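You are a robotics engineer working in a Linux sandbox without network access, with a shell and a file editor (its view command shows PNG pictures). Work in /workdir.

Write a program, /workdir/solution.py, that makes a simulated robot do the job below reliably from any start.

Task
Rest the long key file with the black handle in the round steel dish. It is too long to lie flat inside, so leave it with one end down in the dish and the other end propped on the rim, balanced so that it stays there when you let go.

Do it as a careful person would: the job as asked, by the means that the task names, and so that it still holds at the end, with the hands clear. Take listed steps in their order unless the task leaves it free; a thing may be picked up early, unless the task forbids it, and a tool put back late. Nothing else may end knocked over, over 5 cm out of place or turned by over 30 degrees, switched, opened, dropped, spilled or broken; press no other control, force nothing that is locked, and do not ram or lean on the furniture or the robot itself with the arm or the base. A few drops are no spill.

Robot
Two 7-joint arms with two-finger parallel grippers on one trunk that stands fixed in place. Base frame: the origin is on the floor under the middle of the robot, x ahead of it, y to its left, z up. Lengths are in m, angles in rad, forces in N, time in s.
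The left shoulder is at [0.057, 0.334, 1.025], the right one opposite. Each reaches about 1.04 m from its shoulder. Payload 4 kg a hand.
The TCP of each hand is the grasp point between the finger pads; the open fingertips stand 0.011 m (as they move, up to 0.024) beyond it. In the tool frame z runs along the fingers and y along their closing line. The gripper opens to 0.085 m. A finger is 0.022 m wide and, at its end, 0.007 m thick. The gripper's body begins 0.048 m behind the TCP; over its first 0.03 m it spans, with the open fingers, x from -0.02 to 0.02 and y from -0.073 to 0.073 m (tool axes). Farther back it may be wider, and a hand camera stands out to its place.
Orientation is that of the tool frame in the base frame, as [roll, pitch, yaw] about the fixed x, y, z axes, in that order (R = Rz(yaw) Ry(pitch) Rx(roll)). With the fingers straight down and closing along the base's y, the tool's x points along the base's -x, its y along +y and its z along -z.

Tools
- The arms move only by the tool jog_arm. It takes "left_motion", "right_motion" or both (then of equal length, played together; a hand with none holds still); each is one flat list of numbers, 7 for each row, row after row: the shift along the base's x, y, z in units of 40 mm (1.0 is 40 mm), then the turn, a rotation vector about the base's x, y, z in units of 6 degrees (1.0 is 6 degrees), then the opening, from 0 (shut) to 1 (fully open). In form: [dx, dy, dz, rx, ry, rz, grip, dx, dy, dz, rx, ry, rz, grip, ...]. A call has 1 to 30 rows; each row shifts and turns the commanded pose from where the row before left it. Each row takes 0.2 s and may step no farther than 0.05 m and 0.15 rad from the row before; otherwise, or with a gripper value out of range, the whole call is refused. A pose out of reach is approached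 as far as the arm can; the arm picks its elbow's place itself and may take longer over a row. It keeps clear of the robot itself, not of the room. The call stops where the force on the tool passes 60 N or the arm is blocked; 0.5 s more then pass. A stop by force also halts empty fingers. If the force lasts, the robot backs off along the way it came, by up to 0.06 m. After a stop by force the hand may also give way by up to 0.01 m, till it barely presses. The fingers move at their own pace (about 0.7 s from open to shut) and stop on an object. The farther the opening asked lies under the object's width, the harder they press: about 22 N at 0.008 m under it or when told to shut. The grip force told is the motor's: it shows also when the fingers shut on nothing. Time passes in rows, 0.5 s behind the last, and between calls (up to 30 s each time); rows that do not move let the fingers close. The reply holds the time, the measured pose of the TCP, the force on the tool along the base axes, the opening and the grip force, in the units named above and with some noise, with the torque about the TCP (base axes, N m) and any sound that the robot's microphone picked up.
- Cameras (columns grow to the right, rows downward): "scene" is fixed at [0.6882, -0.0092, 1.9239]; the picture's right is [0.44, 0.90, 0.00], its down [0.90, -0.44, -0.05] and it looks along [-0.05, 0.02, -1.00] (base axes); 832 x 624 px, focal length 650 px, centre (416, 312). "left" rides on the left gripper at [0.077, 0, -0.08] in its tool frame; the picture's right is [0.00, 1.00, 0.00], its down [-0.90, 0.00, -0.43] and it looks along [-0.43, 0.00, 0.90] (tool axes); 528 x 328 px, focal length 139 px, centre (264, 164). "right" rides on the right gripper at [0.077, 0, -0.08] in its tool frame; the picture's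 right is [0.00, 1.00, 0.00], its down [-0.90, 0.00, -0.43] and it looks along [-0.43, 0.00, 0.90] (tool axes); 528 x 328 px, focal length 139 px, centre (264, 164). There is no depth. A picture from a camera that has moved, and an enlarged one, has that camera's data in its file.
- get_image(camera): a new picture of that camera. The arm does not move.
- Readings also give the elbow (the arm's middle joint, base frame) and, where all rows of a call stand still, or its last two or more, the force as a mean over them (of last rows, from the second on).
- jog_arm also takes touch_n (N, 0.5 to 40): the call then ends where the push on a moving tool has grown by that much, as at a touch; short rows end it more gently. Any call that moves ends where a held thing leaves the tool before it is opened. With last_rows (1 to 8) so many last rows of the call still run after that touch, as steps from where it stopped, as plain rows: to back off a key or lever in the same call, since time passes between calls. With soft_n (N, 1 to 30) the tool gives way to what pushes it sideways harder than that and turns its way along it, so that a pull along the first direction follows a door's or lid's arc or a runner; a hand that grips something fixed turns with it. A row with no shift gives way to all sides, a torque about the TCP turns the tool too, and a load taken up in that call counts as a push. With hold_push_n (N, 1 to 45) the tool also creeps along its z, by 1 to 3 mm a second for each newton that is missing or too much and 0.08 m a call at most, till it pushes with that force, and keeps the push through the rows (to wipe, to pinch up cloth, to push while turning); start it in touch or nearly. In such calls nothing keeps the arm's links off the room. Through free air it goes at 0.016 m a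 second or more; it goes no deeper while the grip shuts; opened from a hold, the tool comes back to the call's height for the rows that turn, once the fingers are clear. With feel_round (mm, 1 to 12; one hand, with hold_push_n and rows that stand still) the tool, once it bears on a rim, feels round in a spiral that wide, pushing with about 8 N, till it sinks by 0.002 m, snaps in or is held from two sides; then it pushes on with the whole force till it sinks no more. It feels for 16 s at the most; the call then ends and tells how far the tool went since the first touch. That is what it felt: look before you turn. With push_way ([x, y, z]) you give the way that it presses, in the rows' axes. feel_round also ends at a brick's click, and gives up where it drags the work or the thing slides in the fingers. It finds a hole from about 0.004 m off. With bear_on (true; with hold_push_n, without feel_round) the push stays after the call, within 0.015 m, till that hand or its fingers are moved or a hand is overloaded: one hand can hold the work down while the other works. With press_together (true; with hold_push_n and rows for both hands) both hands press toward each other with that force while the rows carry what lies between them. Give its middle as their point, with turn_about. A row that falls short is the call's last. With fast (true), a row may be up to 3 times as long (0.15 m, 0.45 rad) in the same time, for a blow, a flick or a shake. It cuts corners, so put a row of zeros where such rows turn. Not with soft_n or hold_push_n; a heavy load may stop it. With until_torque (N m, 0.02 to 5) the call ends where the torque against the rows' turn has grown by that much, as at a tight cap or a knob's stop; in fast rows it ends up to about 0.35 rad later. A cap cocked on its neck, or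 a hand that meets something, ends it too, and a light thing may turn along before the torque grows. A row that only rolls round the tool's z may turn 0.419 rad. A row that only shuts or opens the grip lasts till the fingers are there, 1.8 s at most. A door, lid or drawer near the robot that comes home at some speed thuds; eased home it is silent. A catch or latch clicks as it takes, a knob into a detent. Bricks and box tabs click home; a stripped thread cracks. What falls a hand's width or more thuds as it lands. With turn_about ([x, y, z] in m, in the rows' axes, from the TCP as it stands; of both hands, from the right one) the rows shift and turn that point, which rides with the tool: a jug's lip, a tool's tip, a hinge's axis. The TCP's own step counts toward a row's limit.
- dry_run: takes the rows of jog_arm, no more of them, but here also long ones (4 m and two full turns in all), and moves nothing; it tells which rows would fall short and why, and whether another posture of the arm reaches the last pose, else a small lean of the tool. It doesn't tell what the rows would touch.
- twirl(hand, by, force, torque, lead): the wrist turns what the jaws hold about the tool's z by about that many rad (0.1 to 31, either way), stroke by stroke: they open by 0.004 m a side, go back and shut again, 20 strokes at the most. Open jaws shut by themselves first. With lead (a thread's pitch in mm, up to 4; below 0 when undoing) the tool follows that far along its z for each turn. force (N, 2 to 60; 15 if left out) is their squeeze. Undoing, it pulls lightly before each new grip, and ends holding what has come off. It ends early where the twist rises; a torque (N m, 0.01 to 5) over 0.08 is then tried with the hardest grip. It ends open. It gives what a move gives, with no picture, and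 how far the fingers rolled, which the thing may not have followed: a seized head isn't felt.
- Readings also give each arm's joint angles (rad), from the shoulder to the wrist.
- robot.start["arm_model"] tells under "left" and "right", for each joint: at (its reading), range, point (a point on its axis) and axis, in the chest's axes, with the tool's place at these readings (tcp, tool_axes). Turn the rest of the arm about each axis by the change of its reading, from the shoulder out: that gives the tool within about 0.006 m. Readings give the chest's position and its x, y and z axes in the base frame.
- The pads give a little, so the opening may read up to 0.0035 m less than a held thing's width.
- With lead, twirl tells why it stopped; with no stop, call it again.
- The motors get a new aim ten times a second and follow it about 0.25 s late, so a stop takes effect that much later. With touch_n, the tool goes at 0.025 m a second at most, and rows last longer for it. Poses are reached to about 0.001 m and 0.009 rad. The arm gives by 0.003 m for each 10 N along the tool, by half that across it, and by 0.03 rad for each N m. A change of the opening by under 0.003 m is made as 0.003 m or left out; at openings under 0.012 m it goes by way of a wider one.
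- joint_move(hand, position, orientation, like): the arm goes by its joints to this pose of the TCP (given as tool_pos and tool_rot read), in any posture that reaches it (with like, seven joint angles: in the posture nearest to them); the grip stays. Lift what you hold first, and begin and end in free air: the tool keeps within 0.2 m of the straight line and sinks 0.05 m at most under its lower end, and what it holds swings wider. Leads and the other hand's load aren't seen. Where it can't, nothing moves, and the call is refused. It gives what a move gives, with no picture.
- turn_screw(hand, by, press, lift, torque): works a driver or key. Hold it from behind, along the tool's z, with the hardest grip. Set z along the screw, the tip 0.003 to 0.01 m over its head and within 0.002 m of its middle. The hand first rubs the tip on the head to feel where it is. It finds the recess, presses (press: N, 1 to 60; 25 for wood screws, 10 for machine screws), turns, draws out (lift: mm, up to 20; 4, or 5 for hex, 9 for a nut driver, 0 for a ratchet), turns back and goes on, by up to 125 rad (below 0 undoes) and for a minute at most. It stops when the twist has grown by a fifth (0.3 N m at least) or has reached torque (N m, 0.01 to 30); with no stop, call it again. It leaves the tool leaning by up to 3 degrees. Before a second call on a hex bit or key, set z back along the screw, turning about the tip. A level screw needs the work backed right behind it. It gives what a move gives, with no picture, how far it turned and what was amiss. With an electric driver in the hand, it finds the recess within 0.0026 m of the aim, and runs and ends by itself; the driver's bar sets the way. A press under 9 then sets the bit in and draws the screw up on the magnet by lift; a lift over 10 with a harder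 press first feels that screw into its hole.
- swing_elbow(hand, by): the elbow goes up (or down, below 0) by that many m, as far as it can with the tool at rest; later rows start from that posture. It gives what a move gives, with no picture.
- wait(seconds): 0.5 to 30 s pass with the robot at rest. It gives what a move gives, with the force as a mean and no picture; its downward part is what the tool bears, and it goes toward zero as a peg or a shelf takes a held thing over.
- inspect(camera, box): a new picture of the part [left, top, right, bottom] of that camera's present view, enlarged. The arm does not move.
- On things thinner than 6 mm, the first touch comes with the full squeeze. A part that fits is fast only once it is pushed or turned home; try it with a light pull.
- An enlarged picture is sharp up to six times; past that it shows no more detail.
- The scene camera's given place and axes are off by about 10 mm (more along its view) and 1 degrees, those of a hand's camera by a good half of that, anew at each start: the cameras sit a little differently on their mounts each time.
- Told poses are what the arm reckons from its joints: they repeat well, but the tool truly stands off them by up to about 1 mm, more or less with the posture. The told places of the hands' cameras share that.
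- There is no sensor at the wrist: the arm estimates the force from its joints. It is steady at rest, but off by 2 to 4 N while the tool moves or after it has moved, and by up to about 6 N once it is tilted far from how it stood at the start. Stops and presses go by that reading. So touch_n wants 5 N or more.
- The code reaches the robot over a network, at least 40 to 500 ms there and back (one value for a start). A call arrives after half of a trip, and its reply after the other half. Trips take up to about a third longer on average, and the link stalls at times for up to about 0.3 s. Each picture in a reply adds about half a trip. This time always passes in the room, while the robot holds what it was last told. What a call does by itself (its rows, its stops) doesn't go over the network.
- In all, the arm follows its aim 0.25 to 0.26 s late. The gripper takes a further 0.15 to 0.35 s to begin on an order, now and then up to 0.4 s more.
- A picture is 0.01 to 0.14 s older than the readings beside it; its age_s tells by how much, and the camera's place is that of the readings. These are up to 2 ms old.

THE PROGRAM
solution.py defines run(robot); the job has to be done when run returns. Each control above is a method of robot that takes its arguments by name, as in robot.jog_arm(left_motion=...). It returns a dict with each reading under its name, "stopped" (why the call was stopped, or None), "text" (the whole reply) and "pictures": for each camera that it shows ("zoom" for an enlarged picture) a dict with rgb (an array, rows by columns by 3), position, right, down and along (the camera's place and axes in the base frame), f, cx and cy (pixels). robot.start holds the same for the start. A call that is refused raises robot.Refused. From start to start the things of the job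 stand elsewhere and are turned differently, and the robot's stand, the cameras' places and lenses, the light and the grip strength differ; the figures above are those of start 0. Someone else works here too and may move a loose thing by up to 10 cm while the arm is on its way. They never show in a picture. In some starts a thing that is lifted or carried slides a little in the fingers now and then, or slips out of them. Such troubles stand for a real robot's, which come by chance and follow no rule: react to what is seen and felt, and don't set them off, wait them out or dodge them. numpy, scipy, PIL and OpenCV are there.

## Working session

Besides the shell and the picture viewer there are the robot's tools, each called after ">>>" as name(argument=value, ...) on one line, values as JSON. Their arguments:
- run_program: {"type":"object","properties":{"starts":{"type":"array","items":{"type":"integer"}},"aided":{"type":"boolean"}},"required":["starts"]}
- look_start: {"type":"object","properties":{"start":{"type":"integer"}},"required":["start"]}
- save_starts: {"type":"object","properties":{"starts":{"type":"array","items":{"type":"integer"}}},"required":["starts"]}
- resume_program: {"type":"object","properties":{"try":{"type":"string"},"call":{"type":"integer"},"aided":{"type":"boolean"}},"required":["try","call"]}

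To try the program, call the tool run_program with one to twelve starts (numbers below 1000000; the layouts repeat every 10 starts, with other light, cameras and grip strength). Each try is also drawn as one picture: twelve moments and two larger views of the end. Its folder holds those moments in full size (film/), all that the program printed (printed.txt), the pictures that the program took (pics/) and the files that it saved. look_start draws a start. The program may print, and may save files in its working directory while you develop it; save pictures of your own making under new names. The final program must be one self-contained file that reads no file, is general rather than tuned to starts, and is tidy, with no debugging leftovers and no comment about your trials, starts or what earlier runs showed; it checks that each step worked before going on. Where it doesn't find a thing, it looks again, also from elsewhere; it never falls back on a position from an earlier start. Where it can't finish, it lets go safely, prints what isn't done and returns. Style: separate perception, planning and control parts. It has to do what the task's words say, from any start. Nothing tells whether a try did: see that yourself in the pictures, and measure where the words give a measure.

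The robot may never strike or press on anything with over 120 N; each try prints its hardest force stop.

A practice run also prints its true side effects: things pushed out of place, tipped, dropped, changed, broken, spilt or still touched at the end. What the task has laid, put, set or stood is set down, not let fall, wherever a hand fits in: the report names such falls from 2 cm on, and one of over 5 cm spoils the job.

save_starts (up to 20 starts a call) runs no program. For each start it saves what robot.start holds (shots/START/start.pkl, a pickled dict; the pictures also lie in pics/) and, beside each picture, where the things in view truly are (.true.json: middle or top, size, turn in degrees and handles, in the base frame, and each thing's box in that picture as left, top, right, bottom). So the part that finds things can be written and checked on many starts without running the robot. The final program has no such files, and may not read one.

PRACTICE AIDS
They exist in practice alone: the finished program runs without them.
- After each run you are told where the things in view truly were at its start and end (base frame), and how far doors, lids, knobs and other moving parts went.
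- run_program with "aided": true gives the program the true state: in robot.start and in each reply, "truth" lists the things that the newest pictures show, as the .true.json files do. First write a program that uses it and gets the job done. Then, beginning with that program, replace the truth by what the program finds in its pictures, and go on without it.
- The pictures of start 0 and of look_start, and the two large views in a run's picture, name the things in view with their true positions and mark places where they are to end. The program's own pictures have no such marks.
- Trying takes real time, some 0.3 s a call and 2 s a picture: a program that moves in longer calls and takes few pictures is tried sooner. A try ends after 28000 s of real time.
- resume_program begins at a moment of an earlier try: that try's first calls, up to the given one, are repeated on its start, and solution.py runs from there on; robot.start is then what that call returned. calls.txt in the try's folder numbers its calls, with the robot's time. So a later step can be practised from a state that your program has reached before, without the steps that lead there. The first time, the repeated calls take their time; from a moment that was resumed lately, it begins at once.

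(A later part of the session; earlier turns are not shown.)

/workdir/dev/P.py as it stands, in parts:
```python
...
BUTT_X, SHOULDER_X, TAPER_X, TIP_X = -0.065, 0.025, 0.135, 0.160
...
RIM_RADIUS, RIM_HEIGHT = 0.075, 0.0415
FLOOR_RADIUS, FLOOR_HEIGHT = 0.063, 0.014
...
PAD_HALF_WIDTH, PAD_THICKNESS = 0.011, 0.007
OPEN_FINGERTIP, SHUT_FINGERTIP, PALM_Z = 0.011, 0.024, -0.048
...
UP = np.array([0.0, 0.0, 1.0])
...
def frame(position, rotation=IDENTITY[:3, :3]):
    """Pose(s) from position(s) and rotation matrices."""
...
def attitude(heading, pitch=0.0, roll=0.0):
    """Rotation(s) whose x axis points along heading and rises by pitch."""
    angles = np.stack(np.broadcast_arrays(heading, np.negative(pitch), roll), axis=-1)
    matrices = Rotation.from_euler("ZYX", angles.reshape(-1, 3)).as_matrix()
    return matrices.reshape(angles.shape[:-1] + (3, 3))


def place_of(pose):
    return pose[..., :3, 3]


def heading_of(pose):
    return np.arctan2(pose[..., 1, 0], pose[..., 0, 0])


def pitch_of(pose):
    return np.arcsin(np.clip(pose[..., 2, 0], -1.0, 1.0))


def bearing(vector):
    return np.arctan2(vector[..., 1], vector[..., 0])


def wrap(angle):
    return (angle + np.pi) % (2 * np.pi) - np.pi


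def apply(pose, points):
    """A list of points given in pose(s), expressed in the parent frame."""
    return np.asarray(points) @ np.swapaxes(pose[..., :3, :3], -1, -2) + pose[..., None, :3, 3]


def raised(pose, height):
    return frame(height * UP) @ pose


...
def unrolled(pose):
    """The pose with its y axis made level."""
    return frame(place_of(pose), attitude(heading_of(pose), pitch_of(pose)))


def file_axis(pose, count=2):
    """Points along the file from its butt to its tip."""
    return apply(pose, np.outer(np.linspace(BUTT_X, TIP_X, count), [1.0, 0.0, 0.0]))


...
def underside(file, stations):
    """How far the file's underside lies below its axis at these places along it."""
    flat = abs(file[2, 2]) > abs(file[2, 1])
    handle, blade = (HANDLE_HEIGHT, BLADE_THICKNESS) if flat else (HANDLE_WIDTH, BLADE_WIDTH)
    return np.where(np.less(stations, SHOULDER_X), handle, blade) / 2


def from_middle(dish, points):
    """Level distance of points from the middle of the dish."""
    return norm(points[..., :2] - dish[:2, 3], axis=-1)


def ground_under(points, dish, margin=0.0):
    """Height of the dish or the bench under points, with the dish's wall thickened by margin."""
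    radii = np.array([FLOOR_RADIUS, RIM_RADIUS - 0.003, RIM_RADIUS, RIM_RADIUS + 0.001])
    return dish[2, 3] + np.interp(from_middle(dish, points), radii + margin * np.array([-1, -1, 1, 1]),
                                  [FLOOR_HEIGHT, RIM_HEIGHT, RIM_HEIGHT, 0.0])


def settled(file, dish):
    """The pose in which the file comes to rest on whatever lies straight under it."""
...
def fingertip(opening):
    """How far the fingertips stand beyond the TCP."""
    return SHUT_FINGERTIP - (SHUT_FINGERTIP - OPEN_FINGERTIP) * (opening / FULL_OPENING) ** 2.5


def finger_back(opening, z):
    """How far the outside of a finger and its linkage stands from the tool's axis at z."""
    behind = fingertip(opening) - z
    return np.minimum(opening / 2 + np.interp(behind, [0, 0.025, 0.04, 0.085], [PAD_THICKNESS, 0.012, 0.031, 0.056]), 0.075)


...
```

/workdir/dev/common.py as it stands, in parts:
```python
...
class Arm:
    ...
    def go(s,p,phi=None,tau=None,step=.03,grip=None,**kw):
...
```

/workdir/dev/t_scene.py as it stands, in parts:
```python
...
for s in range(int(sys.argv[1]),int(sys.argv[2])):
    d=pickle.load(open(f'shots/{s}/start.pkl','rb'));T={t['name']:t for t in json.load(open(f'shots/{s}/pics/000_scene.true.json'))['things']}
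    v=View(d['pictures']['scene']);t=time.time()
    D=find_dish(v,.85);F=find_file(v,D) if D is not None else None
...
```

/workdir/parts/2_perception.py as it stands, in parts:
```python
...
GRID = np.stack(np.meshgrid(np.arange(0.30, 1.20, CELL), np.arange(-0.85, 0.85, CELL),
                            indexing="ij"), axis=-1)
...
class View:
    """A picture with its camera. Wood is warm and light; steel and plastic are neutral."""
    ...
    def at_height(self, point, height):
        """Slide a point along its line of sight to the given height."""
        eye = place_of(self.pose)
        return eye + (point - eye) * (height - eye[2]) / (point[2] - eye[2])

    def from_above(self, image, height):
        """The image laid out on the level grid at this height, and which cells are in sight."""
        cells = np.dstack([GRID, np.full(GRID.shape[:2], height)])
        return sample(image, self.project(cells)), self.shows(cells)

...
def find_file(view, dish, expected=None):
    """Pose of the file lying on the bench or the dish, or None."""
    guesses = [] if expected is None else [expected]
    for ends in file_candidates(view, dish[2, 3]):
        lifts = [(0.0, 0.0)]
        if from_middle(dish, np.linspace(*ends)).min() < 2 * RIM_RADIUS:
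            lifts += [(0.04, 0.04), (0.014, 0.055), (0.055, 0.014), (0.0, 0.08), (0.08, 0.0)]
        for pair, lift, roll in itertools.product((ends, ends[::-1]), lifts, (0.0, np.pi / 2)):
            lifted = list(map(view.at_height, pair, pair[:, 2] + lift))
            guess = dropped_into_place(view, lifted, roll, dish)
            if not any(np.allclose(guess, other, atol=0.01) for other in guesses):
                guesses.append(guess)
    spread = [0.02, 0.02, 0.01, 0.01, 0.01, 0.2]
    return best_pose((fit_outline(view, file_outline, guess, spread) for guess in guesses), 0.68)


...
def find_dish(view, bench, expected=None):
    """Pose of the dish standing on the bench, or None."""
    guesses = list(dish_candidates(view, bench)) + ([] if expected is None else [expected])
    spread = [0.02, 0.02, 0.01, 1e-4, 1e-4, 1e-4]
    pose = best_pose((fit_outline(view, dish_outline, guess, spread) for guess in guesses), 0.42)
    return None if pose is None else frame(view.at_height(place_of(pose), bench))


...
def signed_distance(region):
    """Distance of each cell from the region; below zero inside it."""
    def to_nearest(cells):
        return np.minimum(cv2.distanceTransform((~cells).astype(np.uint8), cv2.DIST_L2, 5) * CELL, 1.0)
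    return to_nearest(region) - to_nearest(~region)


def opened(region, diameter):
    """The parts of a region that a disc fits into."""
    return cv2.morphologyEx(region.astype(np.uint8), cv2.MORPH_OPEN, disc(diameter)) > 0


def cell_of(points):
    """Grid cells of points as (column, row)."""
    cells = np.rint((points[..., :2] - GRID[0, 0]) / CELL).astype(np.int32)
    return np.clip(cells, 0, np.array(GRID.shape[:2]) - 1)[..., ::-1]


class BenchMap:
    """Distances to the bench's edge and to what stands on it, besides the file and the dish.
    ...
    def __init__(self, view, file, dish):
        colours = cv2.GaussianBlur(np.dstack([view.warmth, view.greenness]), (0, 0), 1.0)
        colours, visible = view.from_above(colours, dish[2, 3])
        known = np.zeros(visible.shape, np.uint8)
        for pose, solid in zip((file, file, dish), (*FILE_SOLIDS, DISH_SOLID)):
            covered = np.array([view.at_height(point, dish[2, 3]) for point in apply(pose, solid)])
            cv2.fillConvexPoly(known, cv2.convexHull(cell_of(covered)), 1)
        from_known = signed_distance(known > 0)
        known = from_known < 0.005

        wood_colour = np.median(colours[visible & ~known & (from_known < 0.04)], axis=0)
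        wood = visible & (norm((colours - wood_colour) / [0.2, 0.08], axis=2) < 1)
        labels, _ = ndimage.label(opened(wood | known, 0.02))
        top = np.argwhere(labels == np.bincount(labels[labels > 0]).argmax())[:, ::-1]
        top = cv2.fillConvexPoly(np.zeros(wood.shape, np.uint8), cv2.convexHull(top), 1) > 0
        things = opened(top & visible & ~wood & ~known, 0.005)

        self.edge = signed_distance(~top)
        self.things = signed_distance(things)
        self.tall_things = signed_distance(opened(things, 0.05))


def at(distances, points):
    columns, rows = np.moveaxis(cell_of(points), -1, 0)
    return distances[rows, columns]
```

View /workdir/tmp/all.png

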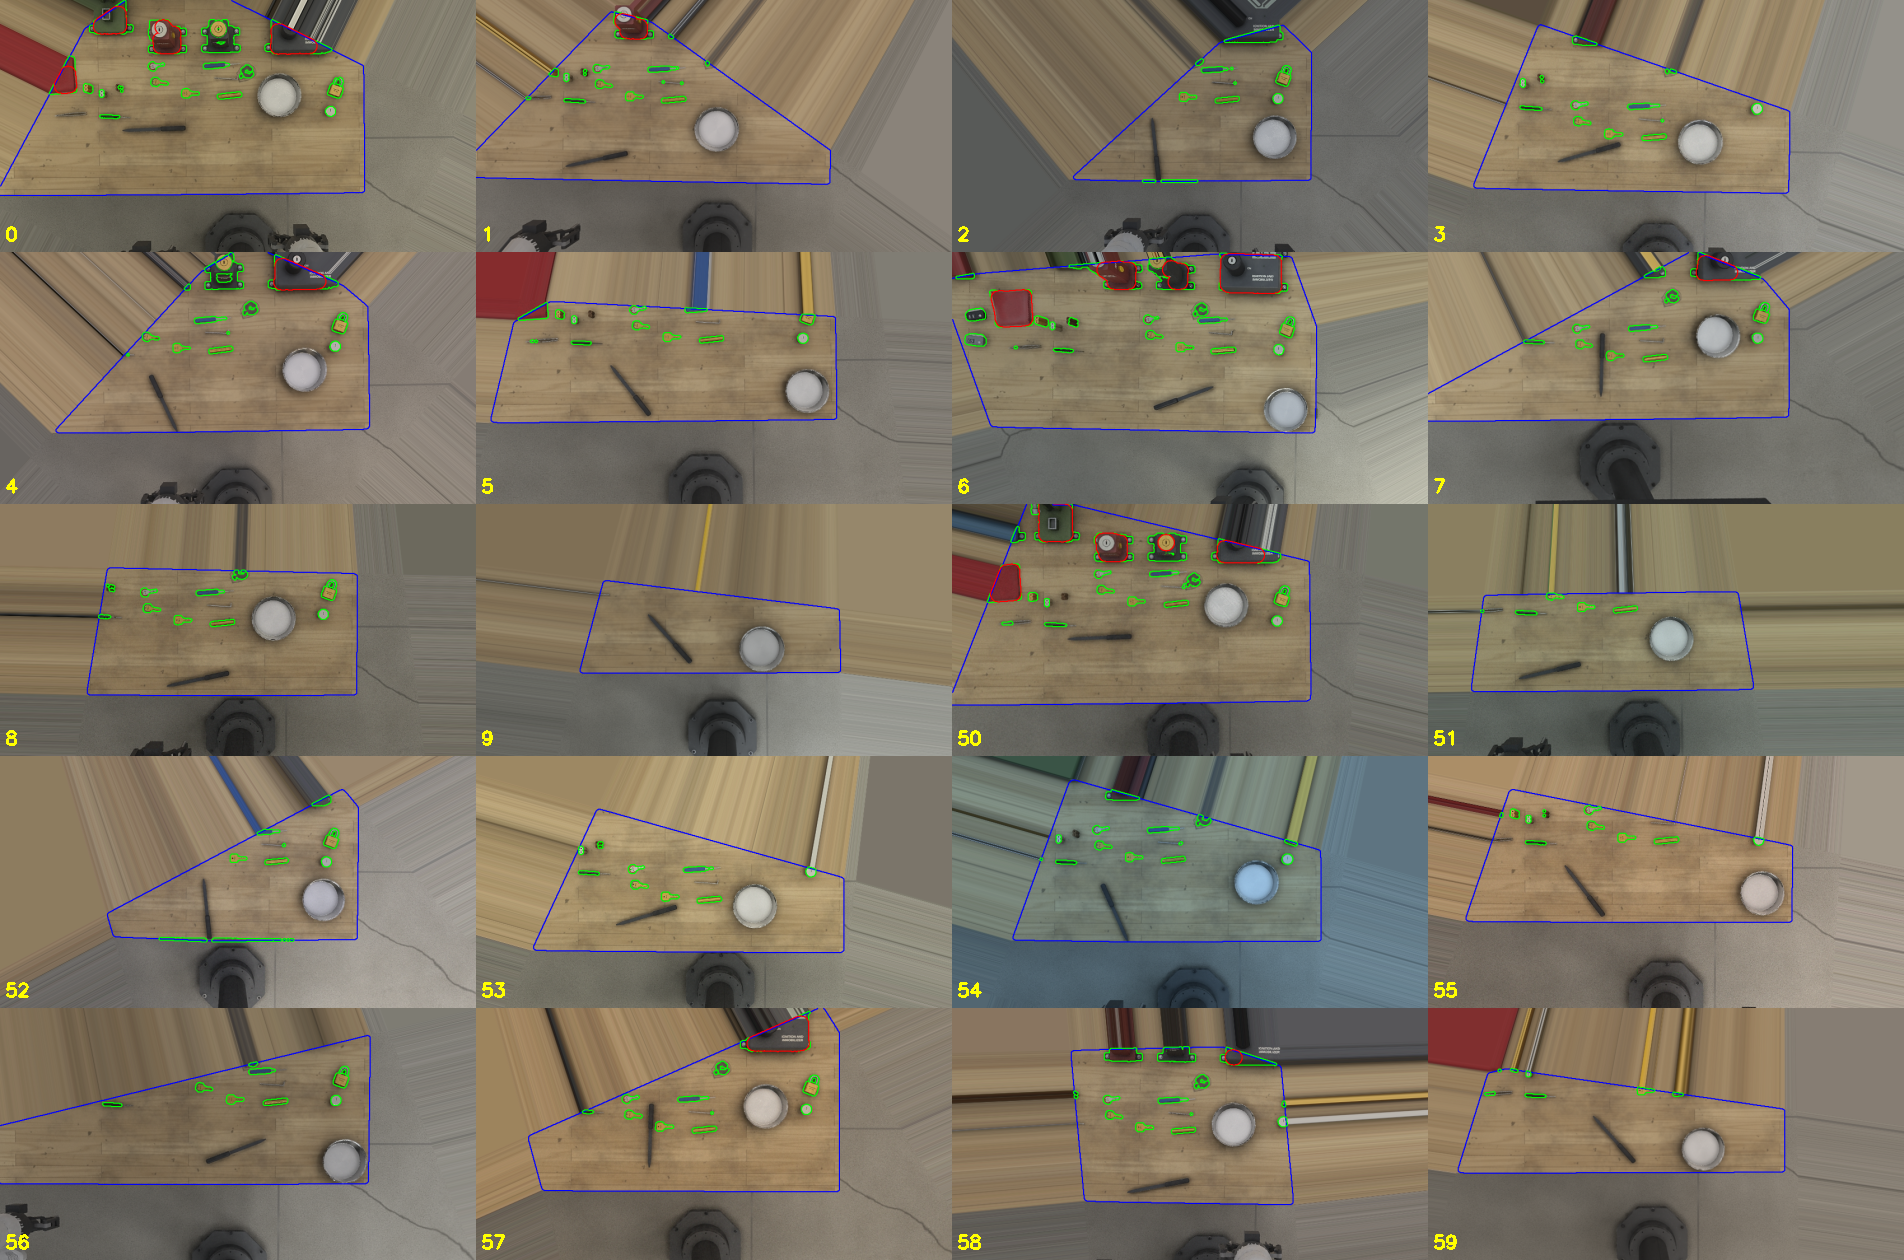

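```bash
cd /workdir && python - <<'E'
p=open('parts/2_perception.py').read()
p=p.replace('''        things = opened(top & visible & ~wood & ~known, 0.005)

        self.edge = signed_distance(~top)
        self.things = signed_distance(things)
        self.tall_things = signed_distance(opened(things, 0.05))
''','''        things = top & visible & ~known & ~opened(wood, 0.009)

        self.edge = signed_distance(~top)
        things_well_inside = opened(things, 0.005) & (self.edge > 0.01)
        self.things = signed_distance(things_well_inside)
        self.tall_things = signed_distance(things_well_inside & opened(things | ~visible, 0.06))
''')
p=p.replace("spread = [0.02, 0.02, 0.01, 0.01, 0.01, 0.2]","spread = [0.02, 0.02, 0.02, 0.01, 0.01, 0.2]")
open('parts/2_perception.py','w').write(p)
E
cat > parts/3_planning.py <<'E'
# ----------------------------------------------------------------------------
# Planning
# ----------------------------------------------------------------------------

STRADDLE = 0.034          # opening with which the fingers go down round the handle
BITE = 0.006              # how far the fingertips reach below the file's axis
BUTT_FROM_WALL = 0.006
BLADE_LIFT = np.radians(4)   # lets the butt land first, since a push on the rim tips the dish
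REGRASP_COST = 0.6


def penalty(value, free, full):
    """Zero on the good side of free, one at full, and growing beyond."""
    return np.maximum((value - free) / (full - free), 0.0) ** 2


class Arm:
    """What an arm reaches with its elbow up."""

    LEAST_SLACK = 0.015

    def __init__(self, start, side):
        model = start["arm_model"][side]
        chest = frame(start["chest position"], np.transpose(start["chest axes"]))
        base, shoulder, _, elbow, _, wrist, _, tcp = apply(chest, [*model["point"], model["tcp"]])
        self.side = side
        self.shoulder = np.append(base[:2], shoulder[2])
        self.span = norm(elbow - shoulder) + norm(wrist - elbow)
        self.hand_length = norm(tcp - wrist)

        aside = np.radians(50) * np.sign(base[1])
        self.parking = frame(self.shoulder + attitude(aside) @ [0.42, 0, 0.14], attitude(aside, 0, np.pi))
        self.parking_joints = [-abs(aside), 0.25, 0.0, 1.3, 0.0, 1.6, 0.0]

    def to_wrist(self, tool):
        return place_of(tool) - self.hand_length * tool[..., :3, 2] - self.shoulder

    def twist(self, tool):
        """How far the last joint is turned from its middle."""
        return wrap(heading_of(tool) - bearing(self.to_wrist(tool)))

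    def turn(self, tool, goal):
        """Change of heading from tool to goal, the way round that the last joint allows."""
        return (bearing(self.to_wrist(goal)) + self.twist(goal)
                - bearing(self.to_wrist(tool)) - self.twist(tool))

    def within_reach(self, tool):
        """The pose drawn level toward the shoulder as far as is needed."""
        wrist = self.to_wrist(tool)
        radius = np.sqrt((self.span - self.LEAST_SLACK) ** 2 - wrist[2] ** 2)
        return frame(min(radius / norm(wrist[:2]) - 1, 0) * wrist * [1, 1, 0]) @ tool

    def strain(self, tools):
        """Cost of working at these poses; infinite where the arm can't."""
        wrists = self.to_wrist(raised(tools, 0.04))
        slack = self.span - norm(wrists, axis=-1)
        twist = np.degrees(np.abs(self.twist(tools)))
        leaning_out = np.sum(tools[..., :2, 2] * wrists[..., :2], axis=-1) / norm(wrists, axis=-1)
        possible = (slack > self.LEAST_SLACK) & (twist < 150) & (leaning_out > -0.3)
        return np.where(possible, penalty(slack, 0.06, 0.01) + penalty(twist, 90, 170), np.inf)


def grip_choices():
    """Tool poses on the handle, in the frame of the unrolled file, and their costs.

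    Best is a nearly upright grip at the balance point with the camera toward the blade.
    """
    facing, lean, cant, station = np.transpose(list(itertools.product(
        (0, np.pi), np.radians([0, 10, 20, 30, 40]), np.radians([0, -12, 12]),
        (-0.045, -0.03, -0.015, 0.0, 0.01))))
    tips = np.column_stack([station, 0 * station, PAD_HALF_WIDTH * np.sin(lean) - BITE])
    grips = frame(tips, attitude(0, 0, cant) @ attitude(facing, lean, np.pi)) @ frame(-SHUT_FINGERTIP * UP)
    costs = (((np.degrees(lean) - 12) / 30) ** 2 + (station / 0.04) ** 2
             + 0.4 * (facing > 0) + 1.0 * (cant != 0))
    return grips, costs


def gripper_points():
    """Points on the straddling fingers and on the gripper's body, fingertips first."""
    tip = fingertip(STRADDLE)
    fingers = [[x, side * y, z] for z in np.arange(tip, -0.08, -0.012)
               for y in (STRADDLE / 2, finger_back(STRADDLE, z))
               for x in (-PAD_HALF_WIDTH, PAD_HALF_WIDTH) for side in (-1, 1)]
    body = itertools.product((-0.062, 0.1), (-0.03, 0.0, 0.03), (-0.078, -0.1, -0.12))
    return np.array([*fingers, *body])


GRIPS, GRIP_COSTS = grip_choices()
GRIPPER = gripper_points()
FINGERTIPS = GRIPPER[:8]


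def rest_poses(file, dish):
    """Poses all round the dish in which the unrolled file is let go."""
    roll = inv(unrolled(file)) @ file
    rest = unrolled(settled(dish @ frame([BUTT_FROM_WALL - FLOOR_RADIUS - BUTT_X, 0, 0]) @ roll, dish))
    rest = rest @ frame([BUTT_X, 0, 0], attitude(0, BLADE_LIFT)) @ frame([-BUTT_X, 0, 0])
    return frame(place_of(dish), attitude(np.radians(np.arange(0, 360, 7.5)))) @ inv(dish) @ rest


def rests_in_dish(file, dish):
    """Is the butt down on the floor, the weight inside, and the blade out over the rim?"""
    butt, tip = file_axis(file)
    return (from_middle(dish, butt) < FLOOR_RADIUS + 0.006 and butt[2] < dish[2, 3] + RIM_HEIGHT - 0.008
            and from_middle(dish, place_of(file)) < 0.6 * RIM_RADIUS
            and from_middle(dish, tip) > RIM_RADIUS and tip[2] > dish[2, 3] + RIM_HEIGHT)


@dataclass
class Transfer:
    cost: float
    side: str
    grip: np.ndarray     # the tool's pose in the frame of the unrolled file
    target: np.ndarray   # where the unrolled file is let go
    into_dish: bool


class Planner:
    """Plans how the file gets into the dish: at once, or by a new grip at a free spot."""

    def __init__(self, arms, bench_map, file, dish):
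        self.arms, self.map, self.file, self.dish = arms, bench_map, unrolled(file), dish
        self.rests = rest_poses(file, dish)
        self.spots, self.spot_costs = self.free_spots(dish[2, 3] + underside(file, 0.0))
        onward = np.min([GRIP_COSTS + arm.strain(self.spots[:, None] @ GRIPS)
                         + self.rest_costs(arm, GRIPS).min(axis=0) for arm in arms], axis=(0, 2))
        self.spot_costs += REGRASP_COST + np.minimum(onward, 100.0)

    def free_spots(self, height, count=800):
        places = GRID[::12, ::12][self.map.edge[::12, ::12] > 0.03]
        places = np.column_stack([places, np.full(len(places), height)])
        places = places[from_middle(self.dish, places) < 0.45]
        spots = frame(places[:, None], attitude(np.radians(np.arange(-90, 91, 15)))).reshape(-1, 4, 4)
        lines = file_axis(spots, 9)
        costs = np.max(penalty(at(self.map.edge, lines) + np.linspace(0, 0.04, 9), 0.08, 0.02)
                       + penalty(at(self.map.things, lines), 0.05, 0.0)
                       + penalty(from_middle(self.dish, lines) - RIM_RADIUS, 0.09, 0.03), axis=1)
        best = np.argsort(costs)[:max(count, np.sum(costs < 0.3))]
        return spots[best], costs[best]

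    def crowding(self, tools):
        """Cost of the gripper's nearness to the dish and to tall things."""
        points = apply(tools, GRIPPER)
        return np.max(penalty(points[..., 2] - ground_under(points, self.dish, 0.006), 0.0, -0.005)
                      + penalty(at(self.map.tall_things, points), 0.07, 0.03), axis=-1)

    def rest_costs(self, arm, grips):
        """Cost of each rest in the dish with each grip."""
        tools = self.rests[:, None] @ grips
        blades = file_axis(self.rests, 9)[:, 5:]
        overhang = np.max(penalty(at(self.map.edge, blades), 0.02, -0.12)
                          + penalty(at(self.map.things, blades), 0.02, -0.04)
                          + penalty(at(self.map.tall_things, blades), 0.07, 0.03), axis=1)
        blade_unseen = grips[:, 0, 0] < 0
        return arm.strain(tools) + self.crowding(tools) + overhang[:, None] + 0.8 * blade_unseen

    def route_costs(self, targets, turns):
        """Cost of swinging the file to each target."""
        shares = np.linspace(0.1, 1, 10)[:, None]
        ways = place_of(targets) - place_of(self.file)
        lines = file_axis(frame(place_of(self.file) + shares[..., None] * ways,
                                attitude(heading_of(self.file) + shares * turns)), 5)
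        hazards = (penalty(at(self.map.tall_things, lines), 0.06, 0.02)
                   + penalty(at(self.map.edge, lines), 0.0, -0.2))
        return hazards.max(axis=(0, 2)) + 0.3 * norm(ways, axis=-1) + 0.06 * np.abs(turns)

    def best_transfer(self, arm, grips, grip_costs, into_dish):
        targets = self.rests if into_dish else self.spots
        costs = grip_costs + (self.rest_costs(arm, grips) if into_dish else
                              self.spot_costs[:, None] + arm.strain(targets[:, None] @ grips))
        grips = grips[costs.argmin(axis=1)]
        costs = costs.min(axis=1) + self.route_costs(targets, arm.turn(self.file @ grips, targets @ grips))
        best = costs.argmin()
        return Transfer(costs[best], arm.side, grips[best], targets[best], into_dish)

    def for_lying_file(self, near_map):
        """The best way to take the file and set it down, or None."""
        tools = self.file @ GRIPS
        landing = at(near_map.things, apply(tools, FINGERTIPS)).min(axis=1)
        costs = GRIP_COSTS + self.crowding(tools) + np.minimum(penalty(landing, 0.008, -0.002), 1.0)
        return cheapest(self.best_transfer(arm, GRIPS, costs + arm.strain(tools), into_dish)
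                        for arm in self.arms for into_dish in (True, False))

    def for_held_file(self, arm, tool, dish_allowed):
        """The best place to set the file down from the present grip, or None."""
        grips = np.array([inv(self.file) @ tool])
        return cheapest(self.best_transfer(arm, grips, 0.0, into_dish)
                        for into_dish in {dish_allowed, False})


def cheapest(transfers):
    best = min(transfers, key=lambda transfer: transfer.cost)
    return best if np.isfinite(best.cost) else None


E
cat parts/[123]_*.py > dev/P.py
cat > dev/t_plan.py <<'E'
import sys,pickle,json,time
sys.path.insert(0,'dev')
from P import *
np.set_printoptions(precision=3,suppress=True,linewidth=170)
def desc(t,arm,file):
    if t is None:return 'NONE'
    g=t.grip;tool=unrolled(file)@g;rel=t.target@g
    return f"{t.side} c={t.cost:.2f} s={np.sign(g[0,0]):.0f} lean={np.degrees(pitch_of(g)):.0f} cant={np.degrees(g[1,2]):.0f} st={apply(g,[[0,0,.024]])[0,0]*1e3:.0f} -> {'DISH' if t.into_dish else 'spot'} {place_of(t.target)[:2]} {np.degrees(heading_of(t.target)):.0f} d={norm(arm.to_wrist(tool)):.3f},{norm(arm.to_wrist(rel)):.3f} tw={np.degrees(arm.twist(tool)):.0f},{np.degrees(arm.twist(rel)):.0f}"
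ims=[]
for s in map(int,sys.argv[1:]):
    d=pickle.load(open(f'shots/{s}/start.pkl','rb'))
    v=View(d['pictures']['scene']);D=find_dish(v,.85);F=find_file(v,D);F=frame(v.at_height(place_of(F),.8575),F[:3,:3])
    m=BenchMap(v,F,D);A={h:Arm(d,h) for h in('left','right')};t0=time.time()
    t=Planner(list(A.values()),m,F,D).for_lying_file(m);T=[t];print(s,desc(t,A[t.side],F),round(time.time()-t0,1))
    if not t.into_dish:
        u=Planner(list(A.values()),m,t.target,D).for_lying_file(m);T.append(u);print('     ',desc(u,A[u.side],t.target))
    im=v.from_above(d['pictures']['scene']['rgb'][:,:,::-1].copy(),.85)[0]
    for a,c in((m.edge,(255,0,0)),(m.things,(0,255,0)),(m.tall_things,(0,0,255))):im[(a>0)&(a<.0045)]=c
    for t in T:
        a,b=cell_of(file_axis(t.target));cv2.arrowedLine(im,tuple(map(int,a)),tuple(map(int,b)),(255,0,255),3)
    im=cv2.resize(im[::-1,::-1],(476,252),interpolation=cv2.INTER_AREA);cv2.putText(im,str(s),(5,240),0,.6,(0,255,255),2);ims.append(im)
cv2.imwrite('/workdir/tmp/all.png',np.vstack([np.hstack(ims[i:i+4]) for i in range(0,len(ims),4)]))
E
python dev/t_plan.py 0 1 2 3 4 5 6 7 8 9 50 51 52 53 54 55 56 57 58 59
```

```text
0 left c=1.43 s=-1 lean=20 cant=0 st=0 -> spot [0.588 0.158] 90 d=0.690,0.550 tw=-91,-84 0.7
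      right c=0.26 s=1 lean=20 cant=-0 st=0 -> DISH [ 0.859 -0.14 ] 30 d=0.663,0.659 tw=55,21
1 left c=0.27 s=1 lean=10 cant=-0 st=0 -> DISH [ 0.746 -0.011] 0 d=0.613,0.668 tw=104,32 0.4
2 right c=0.20 s=1 lean=20 cant=-0 st=0 -> DISH [ 0.714 -0.293] 7 d=0.638,0.489 tw=-38,6 0.4
3 left c=0.39 s=1 lean=10 cant=-0 st=0 -> DISH [ 0.694 -0.121] -22 d=0.662,0.667 tw=121,16 0.4
4 left c=1.24 s=-1 lean=10 cant=0 st=0 -> spot [0.636 0.014] 90 d=0.613,0.651 tw=32,-66 0.4
      right c=0.13 s=1 lean=10 cant=-0 st=0 -> DISH [ 0.778 -0.222] 53 d=0.662,0.656 tw=64,52
5 right c=0.77 s=1 lean=30 cant=-0 st=-15 -> DISH [ 0.713 -0.317] 38 d=0.682,0.488 tw=-8,54 0.3
6 left c=0.57 s=1 lean=30 cant=-0 st=0 -> DISH [ 0.64  -0.353] -45 d=0.569,0.674 tw=-58,6 0.4
7 left c=2.07 s=-1 lean=30 cant=0 st=-15 -> spot [0.684 0.038] 90 d=0.652,0.651 tw=7,-77 0.3
      right c=0.51 s=1 lean=30 cant=-0 st=0 -> DISH [ 0.909 -0.166] 30 d=0.667,0.658 tw=72,26
8 right c=0.17 s=1 lean=10 cant=-0 st=0 -> DISH [ 0.796 -0.121] 45 d=0.668,0.670 tw=68,35 0.3
9 right c=0.18 s=1 lean=20 cant=-0 st=0 -> DISH [ 0.693 -0.16 ] 45 d=0.672,0.521 tw=7,41 0.3
50 left c=1.09 s=1 lean=0 cant=-0 st=0 -> spot [0.612 0.158] 75 d=0.686,0.600 tw=97,92 0.6
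      right c=0.23 s=1 lean=20 cant=-0 st=0 -> DISH [ 0.844 -0.121] 30 d=0.661,0.648 tw=39,19
51 left c=0.28 s=1 lean=10 cant=-0 st=0 -> DISH [ 0.73  -0.011] 8 d=0.590,0.665 tw=105,41 0.4
52 right c=0.14 s=1 lean=10 cant=-0 st=0 -> DISH [ 0.699 -0.291] 7 d=0.671,0.531 tw=-36,5 0.4
53 left c=0.43 s=1 lean=10 cant=-0 st=0 -> DISH [ 0.676 -0.145] -23 d=0.649,0.668 tw=125,18 0.4
54 left c=1.22 s=-1 lean=10 cant=0 st=0 -> spot [0.612 0.062] 90 d=0.596,0.611 tw=31,-69 0.4
      right c=0.12 s=1 lean=10 cant=-0 st=0 -> DISH [ 0.75  -0.223] 68 d=0.664,0.659 tw=59,69
55 right c=0.81 s=1 lean=30 cant=-0 st=-15 -> DISH [ 0.717 -0.328] 38 d=0.685,0.495 tw=-8,55 0.3
56 left c=0.77 s=1 lean=20 cant=-0 st=0 -> spot [ 0.684 -0.106] -45 d=0.613,0.665 tw=-52,-12 0.4
      right c=0.10 s=1 lean=10 cant=-0 st=0 -> DISH [ 0.656 -0.37 ] -30 d=0.659,0.507 tw=-69,-33
57 left c=1.46 s=-1 lean=20 cant=0 st=-15 -> spot [0.636 0.086] 90 d=0.657,0.611 tw=7,-76 0.3
      right c=0.23 s=1 lean=20 cant=-0 st=0 -> DISH [ 0.852 -0.172] 38 d=0.666,0.660 tw=62,33
58 right c=0.15 s=1 lean=10 cant=-0 st=0 -> DISH [ 0.779 -0.151] 53 d=0.641,0.661 tw=68,46 0.4
59 left c=0.29 s=1 lean=20 cant=-0 st=0 -> DISH [ 0.706 -0.125] 0 d=0.623,0.662 tw=67,45 0.4
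```

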